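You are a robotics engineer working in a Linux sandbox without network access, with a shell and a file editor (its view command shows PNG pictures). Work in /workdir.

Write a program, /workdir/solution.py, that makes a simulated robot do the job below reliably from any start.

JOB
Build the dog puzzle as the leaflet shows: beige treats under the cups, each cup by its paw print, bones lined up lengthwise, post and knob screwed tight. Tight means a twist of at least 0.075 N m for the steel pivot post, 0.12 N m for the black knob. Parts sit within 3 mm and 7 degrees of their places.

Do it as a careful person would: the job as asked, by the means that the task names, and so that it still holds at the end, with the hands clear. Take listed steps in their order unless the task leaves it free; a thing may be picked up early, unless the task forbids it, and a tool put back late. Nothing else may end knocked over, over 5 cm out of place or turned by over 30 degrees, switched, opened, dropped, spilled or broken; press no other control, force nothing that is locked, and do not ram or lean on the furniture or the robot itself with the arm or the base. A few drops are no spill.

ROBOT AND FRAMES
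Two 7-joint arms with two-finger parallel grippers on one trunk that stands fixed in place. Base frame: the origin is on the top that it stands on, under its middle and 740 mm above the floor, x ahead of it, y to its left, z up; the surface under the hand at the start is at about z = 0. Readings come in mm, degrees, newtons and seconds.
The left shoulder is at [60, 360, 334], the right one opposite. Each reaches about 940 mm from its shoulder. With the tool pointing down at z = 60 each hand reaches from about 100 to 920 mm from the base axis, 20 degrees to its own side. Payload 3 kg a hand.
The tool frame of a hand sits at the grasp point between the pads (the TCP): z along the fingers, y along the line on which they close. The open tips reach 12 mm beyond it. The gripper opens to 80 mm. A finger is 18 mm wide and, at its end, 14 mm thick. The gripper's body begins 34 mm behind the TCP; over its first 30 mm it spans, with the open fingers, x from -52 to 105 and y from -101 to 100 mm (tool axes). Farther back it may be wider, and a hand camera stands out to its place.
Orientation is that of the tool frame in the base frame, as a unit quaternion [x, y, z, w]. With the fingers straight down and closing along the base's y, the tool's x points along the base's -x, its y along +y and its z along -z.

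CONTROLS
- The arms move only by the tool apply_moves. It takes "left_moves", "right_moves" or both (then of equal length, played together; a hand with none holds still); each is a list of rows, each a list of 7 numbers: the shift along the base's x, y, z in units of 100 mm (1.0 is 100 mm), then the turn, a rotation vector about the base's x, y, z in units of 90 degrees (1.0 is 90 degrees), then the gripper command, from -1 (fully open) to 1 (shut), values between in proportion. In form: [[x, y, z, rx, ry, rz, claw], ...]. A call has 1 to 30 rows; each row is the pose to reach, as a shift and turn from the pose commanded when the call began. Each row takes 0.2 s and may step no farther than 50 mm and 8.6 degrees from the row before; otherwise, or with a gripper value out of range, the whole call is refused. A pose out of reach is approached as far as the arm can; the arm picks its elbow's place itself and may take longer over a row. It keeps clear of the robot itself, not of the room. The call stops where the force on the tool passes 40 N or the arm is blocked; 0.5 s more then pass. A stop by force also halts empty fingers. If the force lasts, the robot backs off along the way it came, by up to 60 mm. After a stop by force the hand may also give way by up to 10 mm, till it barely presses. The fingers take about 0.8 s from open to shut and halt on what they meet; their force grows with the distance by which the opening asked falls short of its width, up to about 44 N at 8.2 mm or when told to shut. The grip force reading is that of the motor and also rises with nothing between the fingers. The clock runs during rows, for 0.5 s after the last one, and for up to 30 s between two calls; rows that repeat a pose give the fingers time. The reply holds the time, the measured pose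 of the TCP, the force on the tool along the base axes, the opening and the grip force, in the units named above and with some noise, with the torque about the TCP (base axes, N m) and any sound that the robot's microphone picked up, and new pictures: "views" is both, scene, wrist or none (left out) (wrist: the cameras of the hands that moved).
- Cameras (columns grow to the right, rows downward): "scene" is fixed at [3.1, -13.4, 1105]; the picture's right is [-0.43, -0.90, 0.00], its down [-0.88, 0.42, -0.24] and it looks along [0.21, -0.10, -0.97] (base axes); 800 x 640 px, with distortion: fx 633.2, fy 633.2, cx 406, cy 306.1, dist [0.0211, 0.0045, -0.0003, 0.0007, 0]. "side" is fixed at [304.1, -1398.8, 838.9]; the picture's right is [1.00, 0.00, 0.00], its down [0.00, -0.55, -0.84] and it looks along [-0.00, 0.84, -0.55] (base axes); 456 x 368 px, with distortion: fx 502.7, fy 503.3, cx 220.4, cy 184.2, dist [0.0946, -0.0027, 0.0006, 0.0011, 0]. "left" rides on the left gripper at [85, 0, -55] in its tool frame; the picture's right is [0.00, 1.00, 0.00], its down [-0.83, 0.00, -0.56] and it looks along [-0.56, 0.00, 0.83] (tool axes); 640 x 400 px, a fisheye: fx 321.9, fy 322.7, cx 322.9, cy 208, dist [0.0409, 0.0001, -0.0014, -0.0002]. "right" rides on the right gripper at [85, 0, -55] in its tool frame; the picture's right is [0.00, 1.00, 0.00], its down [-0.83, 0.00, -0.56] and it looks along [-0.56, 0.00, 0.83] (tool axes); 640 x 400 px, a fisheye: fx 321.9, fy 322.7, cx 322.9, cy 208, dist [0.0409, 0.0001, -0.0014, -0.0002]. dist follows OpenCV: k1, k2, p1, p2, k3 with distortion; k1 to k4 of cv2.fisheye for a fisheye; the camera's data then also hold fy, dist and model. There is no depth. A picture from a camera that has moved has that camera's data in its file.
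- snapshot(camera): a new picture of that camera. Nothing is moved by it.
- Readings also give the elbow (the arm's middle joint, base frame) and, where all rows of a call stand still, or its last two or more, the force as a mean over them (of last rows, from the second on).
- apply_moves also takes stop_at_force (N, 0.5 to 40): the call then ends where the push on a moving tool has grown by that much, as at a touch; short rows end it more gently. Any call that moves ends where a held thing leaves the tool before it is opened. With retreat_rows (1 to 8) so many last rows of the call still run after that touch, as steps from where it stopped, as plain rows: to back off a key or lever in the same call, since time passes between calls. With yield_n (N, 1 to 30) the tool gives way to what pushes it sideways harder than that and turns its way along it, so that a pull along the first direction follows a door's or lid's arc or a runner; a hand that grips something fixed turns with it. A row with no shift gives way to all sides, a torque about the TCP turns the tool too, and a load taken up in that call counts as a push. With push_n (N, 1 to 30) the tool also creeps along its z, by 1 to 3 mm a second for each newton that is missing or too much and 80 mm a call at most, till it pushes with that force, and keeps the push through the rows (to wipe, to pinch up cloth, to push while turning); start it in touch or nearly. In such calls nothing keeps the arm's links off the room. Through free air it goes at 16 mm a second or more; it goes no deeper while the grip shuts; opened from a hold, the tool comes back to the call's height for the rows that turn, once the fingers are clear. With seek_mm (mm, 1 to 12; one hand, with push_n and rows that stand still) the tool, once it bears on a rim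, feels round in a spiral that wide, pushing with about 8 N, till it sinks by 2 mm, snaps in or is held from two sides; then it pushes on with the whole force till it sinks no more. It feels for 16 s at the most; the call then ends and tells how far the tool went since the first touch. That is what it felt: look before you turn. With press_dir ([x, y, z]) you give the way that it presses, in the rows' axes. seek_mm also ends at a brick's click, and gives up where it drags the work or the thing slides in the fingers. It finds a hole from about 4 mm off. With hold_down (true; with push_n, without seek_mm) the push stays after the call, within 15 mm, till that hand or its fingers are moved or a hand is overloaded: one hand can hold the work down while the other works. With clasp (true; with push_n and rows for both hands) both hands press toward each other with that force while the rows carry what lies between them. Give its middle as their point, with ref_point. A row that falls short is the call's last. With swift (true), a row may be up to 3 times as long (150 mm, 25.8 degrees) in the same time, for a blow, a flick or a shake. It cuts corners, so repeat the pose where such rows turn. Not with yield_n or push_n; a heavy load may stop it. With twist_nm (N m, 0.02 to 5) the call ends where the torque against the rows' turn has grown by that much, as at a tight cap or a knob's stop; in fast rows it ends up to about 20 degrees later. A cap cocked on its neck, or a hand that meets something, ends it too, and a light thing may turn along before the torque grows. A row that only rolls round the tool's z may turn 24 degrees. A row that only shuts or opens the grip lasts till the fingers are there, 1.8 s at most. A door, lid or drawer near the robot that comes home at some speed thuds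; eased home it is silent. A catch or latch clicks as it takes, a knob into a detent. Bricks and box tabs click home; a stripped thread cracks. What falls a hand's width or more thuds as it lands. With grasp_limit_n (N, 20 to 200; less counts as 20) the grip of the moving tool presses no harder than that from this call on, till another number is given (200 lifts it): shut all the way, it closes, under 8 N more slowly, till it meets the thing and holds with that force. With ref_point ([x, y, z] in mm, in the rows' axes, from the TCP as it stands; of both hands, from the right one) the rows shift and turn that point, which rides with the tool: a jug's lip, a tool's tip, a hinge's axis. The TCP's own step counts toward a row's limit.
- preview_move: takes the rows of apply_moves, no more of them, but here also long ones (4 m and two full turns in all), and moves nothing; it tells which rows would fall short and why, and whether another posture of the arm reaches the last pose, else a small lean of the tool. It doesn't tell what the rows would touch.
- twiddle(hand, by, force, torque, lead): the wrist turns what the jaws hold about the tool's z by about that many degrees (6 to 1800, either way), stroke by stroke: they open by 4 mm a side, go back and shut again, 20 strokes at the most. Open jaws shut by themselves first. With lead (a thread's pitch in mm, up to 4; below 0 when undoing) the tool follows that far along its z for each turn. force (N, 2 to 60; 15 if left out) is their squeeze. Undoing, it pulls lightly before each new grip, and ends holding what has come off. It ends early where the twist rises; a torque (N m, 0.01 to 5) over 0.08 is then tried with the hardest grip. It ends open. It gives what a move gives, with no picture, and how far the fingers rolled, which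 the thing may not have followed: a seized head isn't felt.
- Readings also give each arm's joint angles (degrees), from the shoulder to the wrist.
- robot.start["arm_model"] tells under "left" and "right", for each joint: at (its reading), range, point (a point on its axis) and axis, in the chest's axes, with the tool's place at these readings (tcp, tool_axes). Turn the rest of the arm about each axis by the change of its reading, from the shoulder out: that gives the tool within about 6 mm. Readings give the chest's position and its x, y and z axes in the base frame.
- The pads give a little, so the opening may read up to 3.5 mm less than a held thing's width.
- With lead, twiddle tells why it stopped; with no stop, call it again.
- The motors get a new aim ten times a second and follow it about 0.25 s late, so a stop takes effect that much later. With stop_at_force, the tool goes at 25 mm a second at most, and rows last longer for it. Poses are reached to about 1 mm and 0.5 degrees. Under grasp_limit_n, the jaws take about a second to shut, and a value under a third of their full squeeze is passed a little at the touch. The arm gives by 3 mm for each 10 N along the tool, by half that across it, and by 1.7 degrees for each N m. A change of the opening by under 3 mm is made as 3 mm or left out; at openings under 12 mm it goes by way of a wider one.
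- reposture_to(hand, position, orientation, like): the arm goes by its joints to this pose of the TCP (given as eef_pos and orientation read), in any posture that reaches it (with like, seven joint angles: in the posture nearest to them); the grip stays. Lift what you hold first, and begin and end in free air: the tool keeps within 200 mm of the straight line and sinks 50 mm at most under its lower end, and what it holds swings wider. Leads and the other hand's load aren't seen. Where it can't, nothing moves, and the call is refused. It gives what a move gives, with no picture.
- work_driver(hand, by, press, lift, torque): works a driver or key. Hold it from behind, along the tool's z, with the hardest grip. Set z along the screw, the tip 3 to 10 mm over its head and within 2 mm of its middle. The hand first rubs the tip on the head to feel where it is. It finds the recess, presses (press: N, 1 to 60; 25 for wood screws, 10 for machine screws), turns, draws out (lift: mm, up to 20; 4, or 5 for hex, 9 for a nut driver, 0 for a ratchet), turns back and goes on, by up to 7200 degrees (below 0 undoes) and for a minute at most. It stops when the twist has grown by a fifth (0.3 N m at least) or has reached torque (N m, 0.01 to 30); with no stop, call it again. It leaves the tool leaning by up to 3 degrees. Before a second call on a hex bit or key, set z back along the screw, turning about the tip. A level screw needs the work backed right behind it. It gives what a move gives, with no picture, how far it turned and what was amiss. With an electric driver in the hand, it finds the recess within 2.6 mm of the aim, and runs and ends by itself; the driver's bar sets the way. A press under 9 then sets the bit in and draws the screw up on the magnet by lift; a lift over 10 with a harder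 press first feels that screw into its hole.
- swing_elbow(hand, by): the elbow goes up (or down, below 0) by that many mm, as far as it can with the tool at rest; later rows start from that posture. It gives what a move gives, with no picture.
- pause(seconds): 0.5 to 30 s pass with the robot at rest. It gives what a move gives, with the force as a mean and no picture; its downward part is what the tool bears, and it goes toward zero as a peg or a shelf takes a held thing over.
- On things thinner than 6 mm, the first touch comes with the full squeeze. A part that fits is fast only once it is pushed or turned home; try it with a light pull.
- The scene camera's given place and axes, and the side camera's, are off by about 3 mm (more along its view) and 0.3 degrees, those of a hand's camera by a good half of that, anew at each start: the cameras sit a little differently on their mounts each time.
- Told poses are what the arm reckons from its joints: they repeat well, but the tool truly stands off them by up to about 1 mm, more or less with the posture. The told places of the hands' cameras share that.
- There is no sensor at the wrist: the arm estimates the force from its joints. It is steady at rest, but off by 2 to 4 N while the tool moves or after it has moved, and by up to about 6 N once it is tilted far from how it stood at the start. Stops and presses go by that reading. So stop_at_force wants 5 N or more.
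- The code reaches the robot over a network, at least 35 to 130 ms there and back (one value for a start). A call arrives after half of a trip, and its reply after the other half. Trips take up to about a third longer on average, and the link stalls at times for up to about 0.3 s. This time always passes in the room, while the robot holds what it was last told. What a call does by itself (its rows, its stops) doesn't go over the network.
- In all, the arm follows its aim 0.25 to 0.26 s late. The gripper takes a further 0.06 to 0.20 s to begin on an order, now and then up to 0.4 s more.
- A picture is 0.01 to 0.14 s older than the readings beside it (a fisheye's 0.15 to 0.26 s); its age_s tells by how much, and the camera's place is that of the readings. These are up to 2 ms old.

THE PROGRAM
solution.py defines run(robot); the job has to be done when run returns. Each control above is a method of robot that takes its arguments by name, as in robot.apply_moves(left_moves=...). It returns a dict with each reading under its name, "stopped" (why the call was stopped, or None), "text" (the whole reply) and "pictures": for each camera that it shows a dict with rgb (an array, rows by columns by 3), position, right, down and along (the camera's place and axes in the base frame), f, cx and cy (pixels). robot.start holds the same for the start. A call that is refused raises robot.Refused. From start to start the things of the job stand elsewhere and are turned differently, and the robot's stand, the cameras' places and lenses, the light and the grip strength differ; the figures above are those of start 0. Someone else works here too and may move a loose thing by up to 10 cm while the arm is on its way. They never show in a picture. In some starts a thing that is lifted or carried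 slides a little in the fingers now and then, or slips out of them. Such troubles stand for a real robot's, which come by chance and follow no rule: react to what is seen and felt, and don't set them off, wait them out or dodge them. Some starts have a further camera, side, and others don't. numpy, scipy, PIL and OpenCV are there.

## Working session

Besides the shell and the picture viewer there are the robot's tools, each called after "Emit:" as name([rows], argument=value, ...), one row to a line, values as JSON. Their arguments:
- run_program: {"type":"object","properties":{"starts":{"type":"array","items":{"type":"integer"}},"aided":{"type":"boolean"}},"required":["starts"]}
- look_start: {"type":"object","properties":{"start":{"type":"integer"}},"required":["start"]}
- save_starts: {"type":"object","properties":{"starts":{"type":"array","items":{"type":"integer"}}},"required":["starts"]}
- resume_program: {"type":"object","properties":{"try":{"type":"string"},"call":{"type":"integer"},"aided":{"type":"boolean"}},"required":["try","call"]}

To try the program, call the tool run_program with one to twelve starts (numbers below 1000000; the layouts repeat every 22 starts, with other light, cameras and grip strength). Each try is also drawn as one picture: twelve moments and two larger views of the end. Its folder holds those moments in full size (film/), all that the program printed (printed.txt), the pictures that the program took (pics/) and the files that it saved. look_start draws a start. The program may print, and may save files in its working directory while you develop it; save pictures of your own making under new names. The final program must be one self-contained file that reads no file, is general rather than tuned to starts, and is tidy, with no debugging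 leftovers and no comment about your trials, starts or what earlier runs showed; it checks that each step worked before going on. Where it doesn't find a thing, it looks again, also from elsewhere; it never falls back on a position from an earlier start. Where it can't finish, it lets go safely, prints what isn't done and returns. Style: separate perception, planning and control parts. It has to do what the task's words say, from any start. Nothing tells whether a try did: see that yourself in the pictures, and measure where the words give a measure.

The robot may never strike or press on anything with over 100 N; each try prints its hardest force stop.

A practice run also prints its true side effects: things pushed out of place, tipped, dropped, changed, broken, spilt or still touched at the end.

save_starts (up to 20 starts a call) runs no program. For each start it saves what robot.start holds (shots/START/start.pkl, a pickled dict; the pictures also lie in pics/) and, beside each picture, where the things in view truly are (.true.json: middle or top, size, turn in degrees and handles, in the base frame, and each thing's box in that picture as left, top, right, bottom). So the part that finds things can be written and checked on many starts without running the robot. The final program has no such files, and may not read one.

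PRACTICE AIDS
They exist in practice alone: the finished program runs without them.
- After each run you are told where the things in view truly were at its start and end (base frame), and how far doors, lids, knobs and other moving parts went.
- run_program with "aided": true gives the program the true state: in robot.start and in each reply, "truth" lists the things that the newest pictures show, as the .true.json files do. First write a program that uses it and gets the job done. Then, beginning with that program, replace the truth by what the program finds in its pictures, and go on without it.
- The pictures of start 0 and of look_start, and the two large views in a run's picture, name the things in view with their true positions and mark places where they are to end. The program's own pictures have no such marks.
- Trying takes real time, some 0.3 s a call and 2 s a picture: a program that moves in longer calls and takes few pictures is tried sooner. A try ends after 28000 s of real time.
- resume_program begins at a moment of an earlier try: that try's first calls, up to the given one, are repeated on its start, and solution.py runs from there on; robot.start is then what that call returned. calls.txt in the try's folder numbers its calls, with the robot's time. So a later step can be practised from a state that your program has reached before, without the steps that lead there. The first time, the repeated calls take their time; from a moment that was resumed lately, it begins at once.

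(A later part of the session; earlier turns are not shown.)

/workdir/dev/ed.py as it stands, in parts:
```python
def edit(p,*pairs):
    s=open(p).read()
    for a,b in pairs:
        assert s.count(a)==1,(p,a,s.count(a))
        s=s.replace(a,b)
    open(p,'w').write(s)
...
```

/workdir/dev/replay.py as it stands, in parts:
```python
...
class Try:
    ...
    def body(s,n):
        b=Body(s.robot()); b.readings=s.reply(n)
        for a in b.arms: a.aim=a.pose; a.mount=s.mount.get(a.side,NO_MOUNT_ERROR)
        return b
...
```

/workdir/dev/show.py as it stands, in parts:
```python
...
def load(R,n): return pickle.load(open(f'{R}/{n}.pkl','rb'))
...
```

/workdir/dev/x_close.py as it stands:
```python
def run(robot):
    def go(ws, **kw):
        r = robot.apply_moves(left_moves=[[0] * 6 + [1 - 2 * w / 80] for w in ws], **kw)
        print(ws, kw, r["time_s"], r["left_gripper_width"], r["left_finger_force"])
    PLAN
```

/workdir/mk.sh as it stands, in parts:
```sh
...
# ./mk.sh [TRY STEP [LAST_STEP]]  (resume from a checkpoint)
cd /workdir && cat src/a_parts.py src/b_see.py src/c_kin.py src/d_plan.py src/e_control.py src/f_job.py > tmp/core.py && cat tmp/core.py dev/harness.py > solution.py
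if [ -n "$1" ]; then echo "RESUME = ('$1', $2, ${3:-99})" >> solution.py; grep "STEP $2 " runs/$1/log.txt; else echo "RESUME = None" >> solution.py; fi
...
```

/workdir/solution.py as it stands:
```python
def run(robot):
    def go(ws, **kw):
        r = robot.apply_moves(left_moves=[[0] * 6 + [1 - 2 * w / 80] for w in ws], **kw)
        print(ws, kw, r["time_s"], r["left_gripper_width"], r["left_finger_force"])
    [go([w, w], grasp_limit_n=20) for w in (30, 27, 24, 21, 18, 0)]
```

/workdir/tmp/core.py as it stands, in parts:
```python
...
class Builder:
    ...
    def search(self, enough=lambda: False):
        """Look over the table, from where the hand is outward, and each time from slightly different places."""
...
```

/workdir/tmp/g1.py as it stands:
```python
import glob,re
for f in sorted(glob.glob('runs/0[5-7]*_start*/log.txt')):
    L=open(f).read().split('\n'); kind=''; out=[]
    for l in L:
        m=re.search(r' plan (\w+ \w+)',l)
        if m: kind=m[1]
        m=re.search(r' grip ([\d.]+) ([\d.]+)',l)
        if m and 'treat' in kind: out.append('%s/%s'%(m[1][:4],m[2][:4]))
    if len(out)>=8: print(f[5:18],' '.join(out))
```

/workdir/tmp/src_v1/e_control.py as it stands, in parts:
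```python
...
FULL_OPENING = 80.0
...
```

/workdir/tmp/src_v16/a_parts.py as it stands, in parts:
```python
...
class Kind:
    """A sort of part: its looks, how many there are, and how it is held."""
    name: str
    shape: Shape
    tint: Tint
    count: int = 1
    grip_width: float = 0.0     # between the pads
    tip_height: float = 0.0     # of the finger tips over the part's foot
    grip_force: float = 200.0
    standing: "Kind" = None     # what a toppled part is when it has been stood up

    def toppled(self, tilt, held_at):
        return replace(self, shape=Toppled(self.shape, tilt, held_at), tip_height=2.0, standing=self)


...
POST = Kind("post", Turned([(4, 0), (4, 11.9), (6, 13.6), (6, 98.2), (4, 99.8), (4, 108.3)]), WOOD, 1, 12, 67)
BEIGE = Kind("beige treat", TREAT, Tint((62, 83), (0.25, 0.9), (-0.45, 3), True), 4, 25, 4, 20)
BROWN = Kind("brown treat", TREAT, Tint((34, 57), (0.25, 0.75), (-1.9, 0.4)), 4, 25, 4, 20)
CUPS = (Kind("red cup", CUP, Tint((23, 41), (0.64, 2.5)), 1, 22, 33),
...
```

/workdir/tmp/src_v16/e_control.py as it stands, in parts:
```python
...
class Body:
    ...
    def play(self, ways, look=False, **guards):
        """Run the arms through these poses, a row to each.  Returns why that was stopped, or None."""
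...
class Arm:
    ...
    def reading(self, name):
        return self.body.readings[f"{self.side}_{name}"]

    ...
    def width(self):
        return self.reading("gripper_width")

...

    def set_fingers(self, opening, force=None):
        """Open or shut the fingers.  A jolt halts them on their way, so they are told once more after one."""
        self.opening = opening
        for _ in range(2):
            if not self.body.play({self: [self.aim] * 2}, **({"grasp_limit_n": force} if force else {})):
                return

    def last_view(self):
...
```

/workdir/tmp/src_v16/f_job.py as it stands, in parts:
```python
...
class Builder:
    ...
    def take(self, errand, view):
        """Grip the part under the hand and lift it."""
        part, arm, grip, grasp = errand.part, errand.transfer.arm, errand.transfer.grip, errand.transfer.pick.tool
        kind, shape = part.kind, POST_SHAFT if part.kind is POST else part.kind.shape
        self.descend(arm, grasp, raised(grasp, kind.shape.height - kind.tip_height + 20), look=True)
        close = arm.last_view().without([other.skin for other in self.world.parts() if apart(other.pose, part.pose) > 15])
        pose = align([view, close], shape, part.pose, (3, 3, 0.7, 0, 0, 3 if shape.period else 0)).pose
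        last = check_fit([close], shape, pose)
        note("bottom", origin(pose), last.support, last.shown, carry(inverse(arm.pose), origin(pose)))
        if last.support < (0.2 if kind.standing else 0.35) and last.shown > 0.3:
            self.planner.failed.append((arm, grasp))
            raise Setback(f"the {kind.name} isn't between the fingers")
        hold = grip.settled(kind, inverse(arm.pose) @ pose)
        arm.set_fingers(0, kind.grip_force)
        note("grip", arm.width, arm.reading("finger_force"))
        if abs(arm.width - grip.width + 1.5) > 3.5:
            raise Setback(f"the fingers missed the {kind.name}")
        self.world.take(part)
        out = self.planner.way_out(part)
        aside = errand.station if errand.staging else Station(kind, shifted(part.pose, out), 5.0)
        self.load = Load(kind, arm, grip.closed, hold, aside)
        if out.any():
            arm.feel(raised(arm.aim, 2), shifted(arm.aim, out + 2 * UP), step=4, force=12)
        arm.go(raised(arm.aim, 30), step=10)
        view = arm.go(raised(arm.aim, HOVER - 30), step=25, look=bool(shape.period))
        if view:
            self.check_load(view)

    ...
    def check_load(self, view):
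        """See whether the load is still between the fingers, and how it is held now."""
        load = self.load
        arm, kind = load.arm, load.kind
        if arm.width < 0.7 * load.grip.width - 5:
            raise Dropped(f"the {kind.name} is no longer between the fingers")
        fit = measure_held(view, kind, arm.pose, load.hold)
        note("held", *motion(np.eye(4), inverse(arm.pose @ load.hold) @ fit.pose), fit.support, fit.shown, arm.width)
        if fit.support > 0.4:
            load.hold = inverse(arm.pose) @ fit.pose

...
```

```bash
cd /workdir; cat > tmp/g3.py <<'EOF'
import glob,re,pickle,numpy as np
rows=[]
for f in sorted(glob.glob('runs/0[5-7]*_start*/log.txt')):
    L=open(f).read().split('\n'); kind=''; cur=None
    for l in L:
        m=re.search(r' plan (\w+ \w+) \[[^\]]*\] (\w+) .*?pitch=(-?\d+), offset=([-\d.]+)',l)
        if m: kind=m[1]; side=m[2]; pitch=float(m[3]); off=float(m[4]); cur=None
        m=re.search(r' bottom \[([^\]]*)\] \S+ \S+ \[([^\]]*)\]',l)
        if m: b=np.array(m[2].split(),float); w=np.array(m[1].split(),float)
        m=re.search(r'#(\d+) .* grip ([\d.]+) ([\d.]+)',l)
        if m and 'treat' in kind and float(m[2])>18 and float(m[3])<24:
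            cur=[int(re.search(r'start(\d+)',f)[1]),side=='right',pitch,*b,float(m[2]),float(m[3]),np.nan,int(m[1]),int(f[5:8])]; rows.append(cur)
        m=re.search(r' held .* ([\d.]+)$',l)
        if m and cur and np.isnan(cur[8]): cur[8]=float(m[1])
R=np.array(rows,float); np.save('tmp/grips.npy',R); print(R.shape)
np.set_printoptions(precision=1,suppress=True,linewidth=200)
for p in np.unique(R[:,2]):
    s=R[R[:,2]==p]; print(p,len(s),'width pct 0/5/25/50/90',np.percentile(s[:,6],[0,5,25,50,90]),'held',np.nanpercentile(s[:,8],[0,5,25,50]))
s=R[R[:,2]==0]
for lo in np.arange(-1.5,1.6,0.5):
    t=s[(s[:,3]>=lo)&(s[:,3]<lo+.5)]
    if len(t): print('x',lo,len(t),np.percentile(t[:,6],[0,25,50,75]))
for lo in np.arange(14.5,17.6,0.5):
    t=s[(s[:,5]>=lo)&(s[:,5]<lo+.5)]
    if len(t): print('z',lo,len(t),np.percentile(t[:,6],[0,25,50,75]))
print(R[np.argsort(np.fmin(R[:,6],R[:,8]))[:22]])
EOF
python3 tmp/g3.py
```

```text
(581, 11)
-45.0 13 width pct 0/5/25/50/90 [20.9 21.  21.6 22.3 22.5] held [20.4 20.5 21.4 22.3]
-38.0 11 width pct 0/5/25/50/90 [22.  22.1 22.1 22.4 22.4] held [22.  22.1 22.1 22.4]
-31.0 11 width pct 0/5/25/50/90 [21.8 22.1 22.4 22.4 22.6] held [21.8 21.9 22.4 22.4]
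-24.0 30 width pct 0/5/25/50/90 [21.6 22.  22.3 22.4 22.5] held [21.6 21.9 22.3 22.4]
-16.0 34 width pct 0/5/25/50/90 [21.7 21.9 22.2 22.4 22.6] held [21.2 21.6 22.2 22.4]
-8.0 34 width pct 0/5/25/50/90 [20.7 21.1 21.9 22.3 22.5] held [20.1 20.5 21.9 22.3]
0.0 341 width pct 0/5/25/50/90 [20.7 21.4 22.1 22.4 22.6] held [20.1 21.1 22.1 22.4]
8.0 40 width pct 0/5/25/50/90 [21.  21.1 22.2 22.4 22.5] held [20.5 21.1 22.1 22.4]
13.0 3 width pct 0/5/25/50/90 [21.4 21.5 21.7 22.  22.5] held [21.4 21.5 21.7 22. ]
16.0 34 width pct 0/5/25/50/90 [21.2 21.4 22.  22.4 22.6] held [20.7 21.3 21.9 22.4]
24.0 20 width pct 0/5/25/50/90 [21.3 21.4 22.  22.4 22.6] held [20.9 21.4 22.  22.3]
25.0 8 width pct 0/5/25/50/90 [21.8 21.8 21.8 22.2 22.4] held [21.5 21.6 21.8 22.1]
29.0 2 width pct 0/5/25/50/90 [21.2 21.3 21.5 21.8 22.3] held [20.9 21.  21.3 21.6]
x -1.0 2 [21.8 21.9 22.1 22.2]
x -0.5 43 [21.5 22.1 22.4 22.4]
x 0.0 151 [20.9 22.1 22.4 22.4]
x 0.5 136 [20.7 22.1 22.4 22.5]
x 1.0 9 [20.9 22.3 22.4 22.4]
z 14.5 29 [21.1 22.1 22.4 22.5]
z 15.0 102 [20.7 22.1 22.4 22.4]
z 15.5 129 [20.9 22.1 22.4 22.4]
z 16.0 71 [20.7 22.2 22.4 22.4]
z 16.5 6 [21.6 22.4 22.4 22.5]
z 17.0 1 [22.2 22.2 22.2 22.2]
[[1059.     0.     0.     0.5    0.1   15.3   20.7   16.9   20.1   27.    72. ]
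 [1059.     0.     0.     0.6   -0.1   16.    20.7   17.3   20.1   42.    72. ]
 [1059.     0.    -8.    -1.8   -0.2   16.9   20.7   17.5   20.1   57.    72. ]
 [1003.     0.    -8.    -1.9   -0.2   16.4   20.8   16.3   20.2   57.    54. ]
 [1014.     0.     0.    -0.    -0.2   15.9   21.4   16.3   20.3  223.    59. ]
 [1037.     0.     0.     0.2   -0.1   15.1   21.4   16.6   20.3   27.    67. ]
 [1006.     0.     0.     0.6   -0.2   15.6   21.1   19.1   20.4  232.    54. ]
 [1003.     0.     0.     0.3   -0.4   15.8   20.9   16.7   20.4   73.    54. ]
 [1006.     0.     0.     0.6    0.1   16.    20.7   17.5   20.4  301.    54. ]
 [1016.     0.   -45.   -12.6    1.    13.    21.    16.3   20.4  345.    59. ]
 [ 336.     0.     8.     2.5    0.6   16.8   21.1   18.4   20.5   57.    51. ]
 [ 336.     0.     0.     0.3   -0.4   15.6   21.1   16.9   20.5  245.    51. ]
 [ 336.     0.     0.     0.6    0.2   15.9   21.1   16.    20.5  283.    51. ]
 [1037.     0.     0.     1.     0.5   15.    20.9   19.    20.5   42.    67. ]
 [1028.     0.     0.     0.3    0.4   15.1   21.4   17.5   20.6  298.    66. ]
 [1037.     0.    -8.    -1.5   -0.1   15.9   21.2   19.1   20.6   57.    67. ]
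 [1021.     0.   -45.   -11.9    0.    12.7   20.9   18.6   20.6  325.    59. ]
 [1014.     0.     0.     0.5    0.1   15.3   21.4   17.4   20.7  259.    59. ]
 [1014.     0.    16.     5.9    0.3   15.4   21.2   16.9   20.7   43.    59. ]
 [1028.     0.     0.     0.4    0.5   15.6   21.4   16.7   20.8  230.    66. ]
 [1043.     1.    29.     4.    -0.3   19.1   21.2   17.2   20.9  104.    67. ]
 [1021.     1.    24.     7.3   -0.1   16.9   21.3   18.7   20.9  103.    59. ]]
```

```bash
cd /workdir; sed 's/PLAN/go([19, 19], grasp_limit_n=20); r = robot.apply_moves(left_moves=[[0, 0, z, 0, 0, 0, 1 - 19 \/ 40] for z in (0.1, 0.2, 0.3, 0.6, 0.9)]); go([19] * 10)/' dev/x_close.py > solution.py
```

```text
(no output)
```

Emit:
resume_program(try="072_start1059", call=41)

```text
start 1059: the program ran to its end; ended at 100 s after 3 calls; force stops 0; side effects: puzzle treat is still touched; picture: runs/079_start1059/film.png
truly, at the start (base frame, mm): puzzle board middle [300.0, -184.0, 15.0], turned -86.0 degrees; beige dog treat middle [152.0, -88.0, 8.0], turned -67.0 degrees; red hiding cup middle [340.0, 177.0, 26.0], turned -107.0 degrees; beige dog treat middle [244.0, 110.0, 8.0], turned -151.0 degrees; blue hiding cup middle [152.0, 61.0, 26.0], turned 170.0 degrees; beige dog treat middle [247.0, 17.0, 8.0], turned -94.0 degrees; yellow hiding cup middle [497.0, -90.0, 26.0], turned -1.0 degrees; beige dog treat middle [402.0, 63.0, 8.0], turned -94.0 degrees; green hiding cup middle [374.0, 283.0, 26.0], turned 7.0 degrees; orange treat bone middle [217.0, -517.0, 11.0], turned 116.0 degrees; brown dog treat middle [426.0, 18.0, 8.0], turned -92.0 degrees; brown dog treat middle [454.0, 93.0, 8.0], turned 54.0 degrees; teal treat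 bone middle [337.0, -463.0, 11.0], turned -100.0 degrees; brown dog treat middle [594.0, -65.0, 8.0], turned 139.0 degrees; brown dog treat middle [554.0, 4.0, 8.0], turned -53.0 degrees; white cover bone middle [432.0, -505.0, 8.0], turned -87.0 degrees
truly, at the end (base frame, mm): puzzle board middle [300.0, -184.0, 15.0], turned -86.0 degrees; beige dog treat middle [152.0, -88.0, 8.0], turned -67.0 degrees; red hiding cup middle [340.0, 177.0, 26.0], turned -107.0 degrees; beige dog treat middle [244.0, 110.0, 8.0], turned -151.0 degrees; blue hiding cup middle [152.0, 61.0, 26.0], turned 170.0 degrees; beige dog treat middle [250.0, -66.0, 22.0], turned -104.0 degrees; yellow hiding cup middle [497.0, -90.0, 26.0], turned -1.0 degrees; beige dog treat middle [402.0, 63.0, 98.0], turned -94.0 degrees; green hiding cup middle [374.0, 283.0, 26.0], turned 7.0 degrees; orange treat bone middle [217.0, -517.0, 11.0], turned 116.0 degrees; brown dog treat middle [426.0, 18.0, 8.0], turned -92.0 degrees; brown dog treat middle [454.0, 93.0, 8.0], turned 54.0 degrees; teal treat bone middle [337.0, -463.0, 11.0], turned -100.0 degrees; brown dog treat middle [594.0, -65.0, 8.0], turned 139.0 degrees; brown dog treat middle [554.0, 4.0, 8.0], turned -53.0 degrees; white cover bone middle [432.0, -505.0, 8.0], turned -87.0 degrees
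[19, 19] {'grasp_limit_n': 20} 95.4 21.3 15.8
[19, 19, 19, 19, 19, 19, 19, 19, 19, 19] {} 99.6 21.3 16.1
```

```bash
cd /workdir; cat > tmp/e31.py <<'EOF'
import sys; sys.path.insert(0,'dev')
from ed import edit
edit('src/a_parts.py',
("    grip_force: float = 200.0\n","    brittle: bool = False       # whether a full grip breaks it\n"),
("(-0.45, 3), True), 4, 25, 4, 20)","(-0.45, 3), True), 4, 25, 4, brittle=True)"),
("(-1.9, 0.4)), 4, 25, 4, 20)","(-1.9, 0.4)), 4, 25, 4, brittle=True)"))
edit('src/e_control.py',
("""    def set_fingers(self, opening, force=None):
        \"\"\"Open or shut the fingers.  A jolt halts them on their way, so they are told once more after one.\"\"\"
        self.opening = opening
        for _ in range(2):
            if not self.body.play({self: [self.aim] * 2}, **({"grasp_limit_n": force} if force else {})):
                return
""","""    def set_fingers(self, opening, **guards):
        \"\"\"Open or shut the fingers.  A jolt halts them on their way, so they are told once more after one.\"\"\"
        self.opening = opening
        for _ in range(2):
            if not self.body.play({self: [self.aim] * 2}, **guards):
                return

    def grasp(self, width, gently):
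        \"\"\"Shut the fingers on a thing of this width.  Gently, they only dent their pads, which takes about 10 N.\"\"\"
        self.set_fingers(width - 3.5 if gently else 0, grasp_limit_n=20 if gently else 200)

    def holds(self, least, most=FULL_OPENING):
        \"\"\"Whether the fingers press on something of a width in this range.\"\"\"
        return least < self.width < most and self.reading("finger_force") > 3
"""))
edit('src/f_job.py',
("""        arm.set_fingers(0, kind.grip_force)
""","""        arm.grasp(grip.width, kind.brittle)
"""),
("""        if abs(arm.width - grip.width + 1.5) > 3.5:
            raise""","""        if not arm.holds(grip.width - 5, grip.width + (4 if grip.wall else 2)):
            self.planner.failed.append((arm, grasp))
            raise"""),
("        if arm.width < 0.7 * load.grip.width - 5:\n","        if not arm.holds(0.7 * load.grip.width - 5):\n"))
EOF
python3 tmp/e31.py; grep -n "grip_force\|set_fingers" src/*.py dev/scen*.py | cut -c1-170; ./mk.sh
python3 - <<'EOF'
import pickle,glob,numpy as np
# finger force while something is held, per run: lowest reading
lo=[]
for f in sorted(glob.glob('/workdir/runs/072_start*/rec.pkl')):
    for name,kw,r in pickle.load(open(f,'rb')):
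        if name=='apply_moves' and isinstance(r,dict):
            for s in('left','right'):
                m=kw.get(s+'_moves')
                if m and m[-1][-1]==1.0 and r[s+'_gripper_width']>5: lo.append(r[s+'_finger_force'])
print(np.percentile(lo,[0,1,50]))
EOF
```

```text
src/e_control.py:151:    def set_fingers(self, opening, **guards):
src/e_control.py:160:        self.set_fingers(width - 3.5 if gently else 0, grasp_limit_n=20 if gently else 200)
src/f_job.py:333:        arm.set_fingers(arm.width + 11)
src/f_job.py:393:            arm.set_fingers(kind.grip_width + 8)
src/f_job.py:454:                    arm.set_fingers(min(max(arm.width + 10, arm.opening), FULL_OPENING))
dev/scen_tight.py:10:        if by < 0: arm.aim = arm.pose; arm.set_fingers(seat.kind.grip_width + 8)
dev/scen_wall2.py:21:    self.load = None; arm.set_fingers(22); arm.go(raised(arm.aim, 13) @ frame(turn=(0, -10, 0)), step=5)
2254 tmp/core.py
[ 0.1 15.  28. ]
```

```bash
cd /workdir; python3 - <<'EOF'
import pickle,glob,numpy as np
for f in sorted(glob.glob('/workdir/runs/0[67]*_start*/rec.pkl')):
    for n,(name,kw,r) in enumerate(pickle.load(open(f,'rb'))):
        if name=='apply_moves' and isinstance(r,dict):
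            for s in('left','right'):
                m=kw.get(s+'_moves')
                if m and m[-1][-1]==1.0 and r[s+'_gripper_width']>5 and r[s+'_finger_force']<12: print(f[14:28],n,len(m),r[s+'_gripper_width'],r[s+'_finger_force'],str(r['stopped'])[:70])
EOF
```

```text
069_start1046/ 142 3 21.2 0.1 None
072_start1051/ 384 2 16.3 0.1 None
```

Emit:
run_program(starts=[1059,1003,1037])

```text
start 1059: the program ran to its end; ended at 894 s after 359 calls; force stops 0; side effects: none; picture: runs/080_start1059/film.png
truly, at the start (base frame, mm): puzzle board middle [300.0, -184.0, 15.0], turned -86.0 degrees; beige dog treat middle [152.0, -88.0, 8.0], turned -67.0 degrees; red hiding cup middle [340.0, 177.0, 26.0], turned -107.0 degrees; beige dog treat middle [244.0, 110.0, 8.0], turned -151.0 degrees; blue hiding cup middle [152.0, 61.0, 26.0], turned 170.0 degrees; beige dog treat middle [247.0, 17.0, 8.0], turned -94.0 degrees; yellow hiding cup middle [497.0, -90.0, 26.0], turned -1.0 degrees; beige dog treat middle [402.0, 63.0, 8.0], turned -94.0 degrees; green hiding cup middle [374.0, 283.0, 26.0], turned 7.0 degrees; orange treat bone middle [217.0, -517.0, 11.0], turned 116.0 degrees; brown dog treat middle [426.0, 18.0, 8.0], turned -92.0 degrees; brown dog treat middle [454.0, 93.0, 8.0], turned 54.0 degrees; teal treat bone middle [337.0, -463.0, 11.0], turned -100.0 degrees; brown dog treat middle [594.0, -65.0, 8.0], turned 139.0 degrees; brown dog treat middle [554.0, 4.0, 8.0], turned -53.0 degrees; white cover bone middle [432.0, -505.0, 8.0], turned -87.0 degrees
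truly, at the end (base frame, mm): puzzle board middle [300.0, -184.0, 15.0], turned -86.0 degrees; red hiding cup middle [248.0, -65.0, 49.0], turned -178.0 degrees; beige dog treat middle [351.0, -302.0, 22.0], turned -102.0 degrees; blue hiding cup middle [333.0, -59.0, 49.0], turned 159.0 degrees; beige dog treat middle [247.0, -65.0, 22.0], turned -104.0 degrees; yellow hiding cup middle [267.0, -309.0, 49.0], turned -41.0 degrees; beige dog treat middle [331.0, -60.0, 22.0], turned -120.0 degrees; green hiding cup middle [351.0, -303.0, 49.0], turned 42.0 degrees; orange treat bone middle [299.0, -184.0, 56.0], turned -85.0 degrees; brown dog treat middle [295.0, -134.0, 56.0], turned -147.0 degrees; brown dog treat middle [293.0, -134.0, 77.0], turned 0.0 degrees; teal treat bone middle [299.0, -184.0, 76.0], turned 96.0 degrees; brown dog treat middle [304.0, -235.0, 57.0], turned -171.0 degrees; brown dog treat middle [303.0, -234.0, 78.0], turned -108.0 degrees; white cover bone middle [300.0, -183.0, 94.0], turned 94.0 degrees; grey spacer middle [300.0, -185.0, 38.0], turned -66.0 degrees

start 1003: the program ran to its end; ended at 879 s after 352 calls; force stops 0; side effects: none; picture: runs/080_start1003/film.png
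truly, at the start (base frame, mm): puzzle board middle [322.0, -186.0, 15.0], turned -93.0 degrees; beige dog treat middle [141.0, -50.0, 8.0], turned 20.0 degrees; red hiding cup middle [286.0, 228.0, 26.0], turned 21.0 degrees; beige dog treat middle [135.0, 15.0, 8.0], turned 130.0 degrees; blue hiding cup middle [166.0, 183.0, 26.0], turned 71.0 degrees; beige dog treat middle [299.0, 31.0, 8.0], turned -111.0 degrees; yellow hiding cup middle [566.0, -92.0, 26.0], turned 136.0 degrees; beige dog treat middle [228.0, 27.0, 8.0], turned -43.0 degrees; green hiding cup middle [444.0, 173.0, 26.0], turned 94.0 degrees; orange treat bone middle [199.0, -496.0, 11.0], turned -44.0 degrees; brown dog treat middle [402.0, 43.0, 8.0], turned -117.0 degrees; brown dog treat middle [356.0, 117.0, 8.0], turned -29.0 degrees; teal treat bone middle [326.0, -488.0, 11.0], turned -96.0 degrees; brown dog treat middle [564.0, 12.0, 8.0], turned 146.0 degrees; brown dog treat middle [469.0, 86.0, 8.0], turned -1.0 degrees; white cover bone middle [428.0, -506.0, 8.0], turned 101.0 degrees
truly, at the end (base frame, mm): puzzle board middle [322.0, -186.0, 15.0], turned -93.0 degrees; beige dog treat middle [273.0, -306.0, 22.0], turned 32.0 degrees; red hiding cup middle [288.0, -62.0, 49.0], turned 47.0 degrees; beige dog treat middle [357.0, -311.0, 22.0], turned 111.0 degrees; blue hiding cup middle [371.0, -67.0, 49.0], turned 8.0 degrees; beige dog treat middle [287.0, -61.0, 22.0], turned -114.0 degrees; yellow hiding cup middle [273.0, -306.0, 49.0], turned 133.0 degrees; beige dog treat middle [372.0, -68.0, 22.0], turned -61.0 degrees; green hiding cup middle [357.0, -311.0, 49.0], turned 120.0 degrees; orange treat bone middle [323.0, -186.0, 56.0], turned 86.0 degrees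; brown dog treat middle [327.0, -135.0, 56.0], turned -122.0 degrees; brown dog treat middle [327.0, -135.0, 77.0], turned -92.0 degrees; teal treat bone middle [323.0, -186.0, 77.0], turned 87.0 degrees; brown dog treat middle [319.0, -236.0, 57.0], turned 97.0 degrees; brown dog treat middle [319.0, -235.0, 78.0], turned -27.0 degrees; white cover bone middle [323.0, -187.0, 95.0], turned 86.0 degrees

start 1037: the program ran to its end; ended at 900 s after 354 calls; force stops 0; side effects: none; picture: runs/080_start1037/film.png
truly, at the start (base frame, mm): puzzle board middle [300.0, -184.0, 15.0], turned -86.0 degrees; beige dog treat middle [152.0, -88.0, 8.0], turned -67.0 degrees; red hiding cup middle [340.0, 177.0, 26.0], turned -107.0 degrees; beige dog treat middle [244.0, 110.0, 8.0], turned -151.0 degrees; blue hiding cup middle [152.0, 61.0, 26.0], turned 170.0 degrees; beige dog treat middle [247.0, 17.0, 8.0], turned -94.0 degrees; yellow hiding cup middle [497.0, -90.0, 26.0], turned -1.0 degrees; beige dog treat middle [402.0, 63.0, 8.0], turned -94.0 degrees; green hiding cup middle [374.0, 283.0, 26.0], turned 7.0 degrees; orange treat bone middle [217.0, -517.0, 11.0], turned 116.0 degrees; brown dog treat middle [426.0, 18.0, 8.0], turned -92.0 degrees; brown dog treat middle [454.0, 93.0, 8.0], turned 54.0 degrees; teal treat bone middle [337.0, -463.0, 11.0], turned -100.0 degrees; brown dog treat middle [594.0, -65.0, 8.0], turned 139.0 degrees; brown dog treat middle [554.0, 4.0, 8.0], turned -53.0 degrees; white cover bone middle [432.0, -505.0, 8.0], turned -87.0 degrees
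truly, at the end (base frame, mm): puzzle board middle [300.0, -184.0, 15.0], turned -86.0 degrees; beige dog treat middle [267.0, -309.0, 22.0], turned -63.0 degrees; red hiding cup middle [250.0, -66.0, 49.0], turned -179.0 degrees; beige dog treat middle [351.0, -303.0, 22.0], turned -101.0 degrees; blue hiding cup middle [333.0, -60.0, 49.0], turned 114.0 degrees; beige dog treat middle [249.0, -65.0, 22.0], turned -90.0 degrees; yellow hiding cup middle [267.0, -309.0, 49.0], turned -41.0 degrees; beige dog treat middle [333.0, -59.0, 22.0], turned -105.0 degrees; green hiding cup middle [352.0, -302.0, 49.0], turned -139.0 degrees; orange treat bone middle [300.0, -184.0, 56.0], turned -85.0 degrees; brown dog treat middle [297.0, -134.0, 57.0], turned -147.0 degrees; brown dog treat middle [296.0, -133.0, 78.0], turned 0.0 degrees; teal treat bone middle [300.0, -184.0, 77.0], turned 95.0 degrees; brown dog treat middle [305.0, -234.0, 56.0], turned -171.0 degrees; brown dog treat middle [304.0, -234.0, 77.0], turned -68.0 degrees; white cover bone middle [301.0, -185.0, 95.0], turned 94.0 degrees
```

```bash
cd /workdir; sed -i 's/0\[5-7\]\*/08*/' tmp/g1.py; python3 tmp/g1.py; grep -h "rest b" runs/080*/log.txt | cut -d' ' -f4- | tr '\n' ';' | cut -c1-1300; echo; grep -h "^#\(13[89]\|14[0-5]\) " runs/069_start1046/log.txt | cut -c1-200; grep -h "^#\(38[0-9]\|39[0-9]\|40[0-9]\) " runs/072_start1051/log.txt | cut -c1-170
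```

```text
080_start1003 23.1/6.80 23.1/8.00 23.1/7.20 23.3/6.70 23.1/6.90 23.3/7.00 23.1/8.00 23.1/6.20
080_start1037 22.9/9.90 22.8/10.3 22.9/9.40 22.9/10.3 22.8/11.2 22.7/11.2 22.8/9.90 22.7/11.5
080_start1059 23.1/7.00 23.4/6.80 23.4/6.90 23.1/7.60 23.1/9.00 23.1/6.80 22.8/9.10 23.1/7.50
beige treat [0.6 1.9 2.6] 0.00 0.78 1.00;beige treat [1.1 0.2 1.2] 0.00 0.71 1.00;beige treat [-1.3 -0.9 2.0] 0.00 0.53 1.00;beige treat [1.3 0.8 2.1] 0.00 0.74 1.00;blue cup [-0.2 0.2 -0.8] 0.00 0.69 1.00;brown treat [-0.3 0.8 -0.7] 0.00 0.60 1.00;brown treat [-0.8 0.7 1.0] 0.00 0.64 1.00;brown treat [-0.1 -0.7 1.6] 0.00 0.68 1.00;brown treat [-1.3 2.1 1.7] 0.00 0.57 1.00;beige treat [-0.5 1.7 2.4] 0.00 0.82 1.00;beige treat [-1.0 1.2 1.8] 0.00 0.80 1.00;beige treat [-1.3 0.2 2.1] 0.00 0.62 1.00;beige treat [-0.9 -0.9 1.8] 0.00 0.60 1.00;blue cup [0.0 -0.3 -0.3] 0.00 0.74 1.00;brown treat [1.6 -1.6 2.0] 0.00 0.66 1.00;brown treat [0.9 1.6 2.7] 0.00 0.66 1.00;brown treat [-1.4 2.1 2.9] 0.00 0.70 1.00;brown treat [-1.5 1.7 2.4] 0.00 0.69 1.00;beige treat [-1.2 1.6 2.2] 0.00 0.78 1.00;beige treat [-1.5 -0.7 1.8] 0.00 0.79 1.00;beige treat [-1.8 -0.4 1.9] 0.00 0.79 1.00;beige treat [-0.5 -0.4 1.4] 0.00 0.69 1.00;blue cup [0.6 0.1 -0.9] 0.00 0.68 1.00;brown treat [0.5 -1.2 1.3] 0.00 0.81 1.00;brown treat [0.4 0.8 1.7] 0.00 0.76 1.00;brown treat [-1.3 0.4 2.1] 0.00 0.75 1.00;brown treat [-1.4 1.4 2.8] 0.00 0.70 1.00;

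#138 t301 seen [230.5 593.4 0.0] 0.57 0.40 False
#140 t306 bottom [230.6 593.5 -0.3] 0.82 0.90 [-19.6 -0.3 43.5]
#141 t307 grip 20.80 32.30
#142 t308 TILTED blue hiding cup [239.0 596.0 31.0] 15 161.00
#143 t309    stopped: stopped in row 1 (left hand): the held thing left the tool; the commanded pose is now the measured one
#143 t309 SLIP apply_moves left [230.6 593.3 83.8] from [230.5 593.3 77.7] w 0.00
#143 t309 PRINT the part slipped out of the fingers
#381 t799 bottom [165.7 -87.4 -0.4] 0.74 1.00 [-0.1 0.3 16.0]
#382 t800 grip 22.70 31.30
#385 t803 SLIP reposture_to left [165.6 -86.8 90.5] from [165.5 -86.6 90.7] w 0.00
#385 t803 PRINT the left arm was stopped: stopped (left hand): the held thing left the tool; the commanded pose is now the measured one
#388 t808 plan collar [193.2 -79.1 0.0] left 2.88 -15.00 Grip(width=24, pitch=8, offset=0.0, side=0.0, skew=0.0, tip=0.0, higher=0.0, wall=False) [58.8 13.1 12.1 146.2 -3
#390 t814 seen [193.4 -79.5 0.0] 0.72 0.45 False
#392 t821 bottom [193.4 -79.3 0.3] 0.79 0.83 [2.2 -0.1 15.4]
#393 t822 grip 22.70 31.20
#398 t829 held [0.4 0.5 -0.1] [0.0 0.1 -0.0] 0.87 0.73 22.70
#398 t829 base board [1.3 -0.4 0.0] 0.07 0.95 0.27
#401 t835 lower True 0.48 [-0.2 -0.9 0.5] [-0.8 -1.1 -1.2]
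#404 t839 base board [-0.0 -0.0 -0.0] 0.01 0.95 0.25
#404 t839 rest collar [1.0 -0.9 -1.6] 0.00 0.63 1.00
#404 t839 STEP 18 knob
#404 t839 plan knob [505.6 -450.5 0.0] right 23.19 30.00 Grip(width=33, pitch=16, offset=0.0, side=0.0, skew=0.0, tip=0.0, higher=0.0, wall=False) [0.2 12.4 -6.9 147.6 57
#409 t850 seen [505.2 -450.5 0.0] 0.74 0.39 False
```

```bash
cd /workdir; for r in 072_start1059 080_start1059 080_start1037 067_start1037; do echo $r; grep -v "plan\|STEP" runs/$r/log.txt | sed -n 1,18p | cut -c1-110; done; cat dev/off.py | head -30
```

```text
072_start1059
#12 t26 calib left [1.1 -0.9 -0.8 -0.1 0.1 0.0] 0.99 [301.2 -184.9 0.0] -85.72
#20 t44 calib right [1.1 -1.0 1.6 -0.1 0.1 -0.0] 0.87 [300.6 -184.9 0.0] -85.43
#24 t66 seen [248.1 16.1 0.0] 0.72 2.15 False
#26 t71 bottom [248.0 16.6 0.6] 0.99 1.00 [0.5 0.1 15.3]
#27 t72 grip 20.70 16.90
#31 t77 held [-0.6 -0.2 -0.3] [0.1 -0.2 0.0] 0.70 0.57 20.10
#31 t77 base board [0.1 0.2 0.3] -0.33 0.95 0.61
#34 t82 lower False 0.06 [0.5 -0.2 0.1] [-0.2 -0.5 0.9]
#37 t86 base board [-0.1 -0.1 0.2] -0.04 0.96 0.64
#37 t86 rest beige treat [-0.0 -0.1 0.4] 0.00 0.69 1.00
#39 t89 seen [402.3 62.4 0.0] 0.74 0.66 False
#41 t94 bottom [402.0 62.5 0.2] 0.97 1.00 [0.6 -0.1 16.0]
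#42 t96 grip 20.70 17.30
#46 t100 held [0.5 -0.1 0.1] [0.0 0.5 -0.0] 0.73 0.56 20.10
#46 t100 base board [0.4 0.3 -0.1] 0.03 0.97 0.76
#49 t105 lower False -0.35 [0.0 -0.0 -0.4] [1.5 -2.1 1.1]
#52 t109 base board [-0.1 0.2 -0.3] -0.01 0.96 0.77
#52 t109 rest beige treat [-0.7 0.2 0.7] 0.00 0.69 1.00
080_start1059
#12 t26 calib left [1.0 -1.1 -0.9 -0.1 0.1 0.0] 0.99 [301.3 -185.1 0.0] -85.75
#20 t43 calib right [1.5 -0.9 1.3 -0.1 -0.0 -0.1] 0.88 [300.7 -184.9 0.0] -85.46
#24 t65 seen [248.1 15.9 0.0] 0.74 2.20 False
#26 t70 bottom [247.9 16.2 0.3] 0.98 1.00 [0.2 -0.1 15.8]
#27 t72 grip 23.10 7.00
#31 t76 held [0.1 -0.0 -0.4] [0.0 -0.2 0.0] 0.98 0.74 23.10
#31 t76 base board [-0.1 0.1 0.4] -0.29 0.95 0.62
#34 t81 lower False -0.10 [0.3 0.3 -0.1] [0.1 -1.4 0.6]
#37 t85 base board [-0.1 0.0 0.4] -0.02 0.95 0.65
#37 t85 rest beige treat [-1.2 1.6 2.2] 0.00 0.78 1.00
#39 t89 seen [402.3 62.3 0.0] 0.75 0.77 False
#41 t93 bottom [401.9 62.5 0.4] 0.96 1.00 [0.2 0.5 15.6]
#42 t95 grip 23.40 6.80
#46 t100 held [0.2 -0.2 -0.0] [0.0 0.1 0.0] 0.93 0.75 23.40
#46 t100 base board [0.1 0.3 0.1] -0.03 0.96 0.75
#49 t105 lower False -0.54 [0.2 -0.3 -0.5] [2.4 -0.8 1.6]
#52 t108 base board [0.1 -0.1 -0.2] -0.02 0.97 0.77
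#52 t108 rest beige treat [-1.5 -0.7 1.8] 0.00 0.79 1.00
080_start1037
#12 t26 calib left [1.2 0.3 0.7 -0.1 -0.1 -0.1] 0.99 [300.2 -183.9 0.0] -85.65
#20 t43 calib right [-0.0 1.0 0.8 -0.4 -0.0 -0.0] 0.99 [300.6 -185.1 0.0] -85.59
#24 t65 seen [247.3 16.6 0.0] 0.71 3.31 False
#26 t70 bottom [247.4 17.2 0.9] 0.97 1.00 [0.5 -0.2 15.1]
#27 t72 grip 22.90 9.90
#31 t78 held [0.4 -0.3 -0.4] [0.2 0.5 0.0] 0.86 0.73 22.90
#31 t78 base board [-0.5 1.3 0.3] -0.11 0.98 0.52
#34 t83 lower False -0.43 [0.2 0.6 -0.4] [1.2 0.9 1.2]
#37 t87 base board [-0.1 0.0 0.1] 0.00 0.94 0.66
#37 t87 rest beige treat [-0.5 1.7 2.4] 0.00 0.82 1.00
#39 t90 seen [401.4 62.7 0.0] 0.75 0.25 False
#41 t95 bottom [400.9 63.0 0.8] 0.95 1.00 [0.3 -0.1 15.1]
#42 t97 grip 22.80 10.30
#46 t102 held [0.3 0.5 -0.6] [-0.1 0.1 -0.0] 0.88 0.71 22.80
#46 t102 base board [0.1 0.2 -0.1] 0.01 0.96 0.89
#49 t107 lower False 0.35 [-0.1 0.1 0.4] [-0.2 0.1 1.4]
#52 t110 base board [0.1 -0.3 -0.1] 0.02 0.96 0.84
#52 t110 rest beige treat [-1.0 1.2 1.8] 0.00 0.80 1.00
067_start1037
#12 t27 calib left [1.5 -0.0 0.5 -0.1 -0.1 -0.1] 0.98 [300.4 -184.1 0.0] -85.63
#20 t44 calib right [0.0 1.2 0.6 -0.3 -0.0 -0.0] 0.99 [300.6 -185.1 -0.0] -85.59
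#24 t67 seen [247.5 16.8 0.0] 0.70 3.80 False
#26 t71 bottom [247.7 17.4 0.7] 0.91 1.00 [0.2 -0.1 15.1]
#27 t73 grip 21.40 16.60
#31 t79 held [-0.1 -0.2 -0.3] [0.1 0.2 -0.0] 0.62 0.58 20.30
#31 t79 base board [-0.4 1.4 0.5] -0.07 0.97 0.51
#34 t84 lower False 0.25 [0.3 -0.6 0.3] [0.0 0.1 1.5]
#37 t88 base board [0.2 0.1 0.2] 0.01 0.95 0.64
#37 t88 rest beige treat [1.6 -0.3 -0.1] 0.00 0.74 1.00
#39 t92 seen [401.5 62.9 0.0] 0.68 0.33 False
#41 t97 bottom [400.9 63.3 1.0] 0.94 1.00 [1.0 0.5 15.0]
#42 t99 grip 20.90 19.00
#46 t105 held [0.4 0.1 -0.1] [-0.1 0.1 -0.0] 0.69 0.58 20.50
#46 t105 base board [0.1 -0.1 0.3] -0.02 0.95 0.91
#49 t110 lower False 0.34 [0.2 -0.6 0.3] [-0.5 -0.4 1.8]
#52 t114 base board [0.0 0.1 0.2] 0.01 0.95 0.84
#52 t114 rest beige treat [1.2 -0.6 -1.2] 0.00 0.74 1.00
"""True offsets of treats and cups from their seats, in the seat's and in the tool's axes."""
import sys; sys.path.insert(0,'dev')
from replay import *
rows=[]
for R in sys.argv[1:]:
  for d in sorted(glob.glob(f'/workdir/runs/{R}*')):
    T=Try(os.path.basename(d)); step=None
    for l in T.log:
        m=re.search(r'STEP (\d+) (.*)',l)
        if m: step,name=int(m[1]),m[2]
        m=re.search(r'#(\d+) t\d+ lower (\w+)',l)
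        if m: low=int(m[1]); touched=m[2]
        m=re.search(r'#(\d+) t\d+ rest (.*?) \[([^\]]*)\]',l)
        if m and ('treat' in name or 'cup' in name):
            n=int(m[1]); side=[c for c in T.rec[n][2]['pictures']][0]
            base=T.truth(n,'board' if step<8 else 'orange' if step<13 else 'teal')
            if not base: continue
            B=upright(base[0]['centre'],base[0]['yaw']); spot_=WELLS[step%4] if step<8 else None
            rep=T.rec[low][2]; tool=frame(rep[side+'_eef_pos'],Rotation.from_quat(rep[side+'_orientation']).as_rotvec(degrees=True))
            c=[t for t in T.truth(n,name.split()[0]) if length(np.array(t['centre'][:2])-origin(tool)[:2])<15]
            if not c: continue
            c=max(c,key=lambda t:t['centre'][2]); loc=carry(inverse(B),c['centre'])[:2]
            S=WELLS if step<8 else POCKETS; s=S[length(S-loc).argmin()]; off=loc-s
            w=B[:3,:3]@np.r_[off,0]; tl=(upright((0,0,0),-heading(tool))[:3,:3]@w)[:2]
            tcp=(upright((0,0,0),-heading(tool))[:3,:3]@(np.array(c['centre'])-origin(tool)))[:2]
            rows.append((os.path.basename(d),step,name.split()[0] if 'treat' in name else 'cup',side,pitch_of(tool),*(off*np.where(s<0,-1,1)),*tl,*tcp,n))
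pickle.dump(rows,open('tmp/off.pkl','wb'))
for k in('beige','cup','brown'):
    X=np.array([r[4:11] for r in rows if r[2]==k])
    print(k,len(X),'seat',X[:,1:3].mean(0),X[:,1:3].std(0),'tool',X[:,3:5].mean(0),X[:,3:5].std(0),'from tcp',X[:,5:7].mean(0),X[:,5:7].std(0),'dist',np.percentile(length(X[:,1:3]),[50,90,97,100]))
```

```bash
cd /workdir; sed -i 's/self.reading("finger_force") > 3$/self.reading("finger_force") > 2/' src/e_control.py; sed -i 's/Gently, they only dent their pads, which takes about 10 N\./Gently, they stop a little under that width and press with about 9 N./' src/e_control.py; sed -n 158,165p src/e_control.py; ./mk.sh
rm -rf tmp/src_v17; cp -r src tmp/src_v17
```

```text
    def grasp(self, width, gently):
        """Shut the fingers on a thing of this width.  Gently, they stop a little under that width and press with about 9 N."""
        self.set_fingers(width - 3.5 if gently else 0, grasp_limit_n=20 if gently else 200)

    def holds(self, least, most=FULL_OPENING):
        """Whether the fingers press on something of a width in this range."""
        return least < self.width < most and self.reading("finger_force") > 2

2254 tmp/core.py
```

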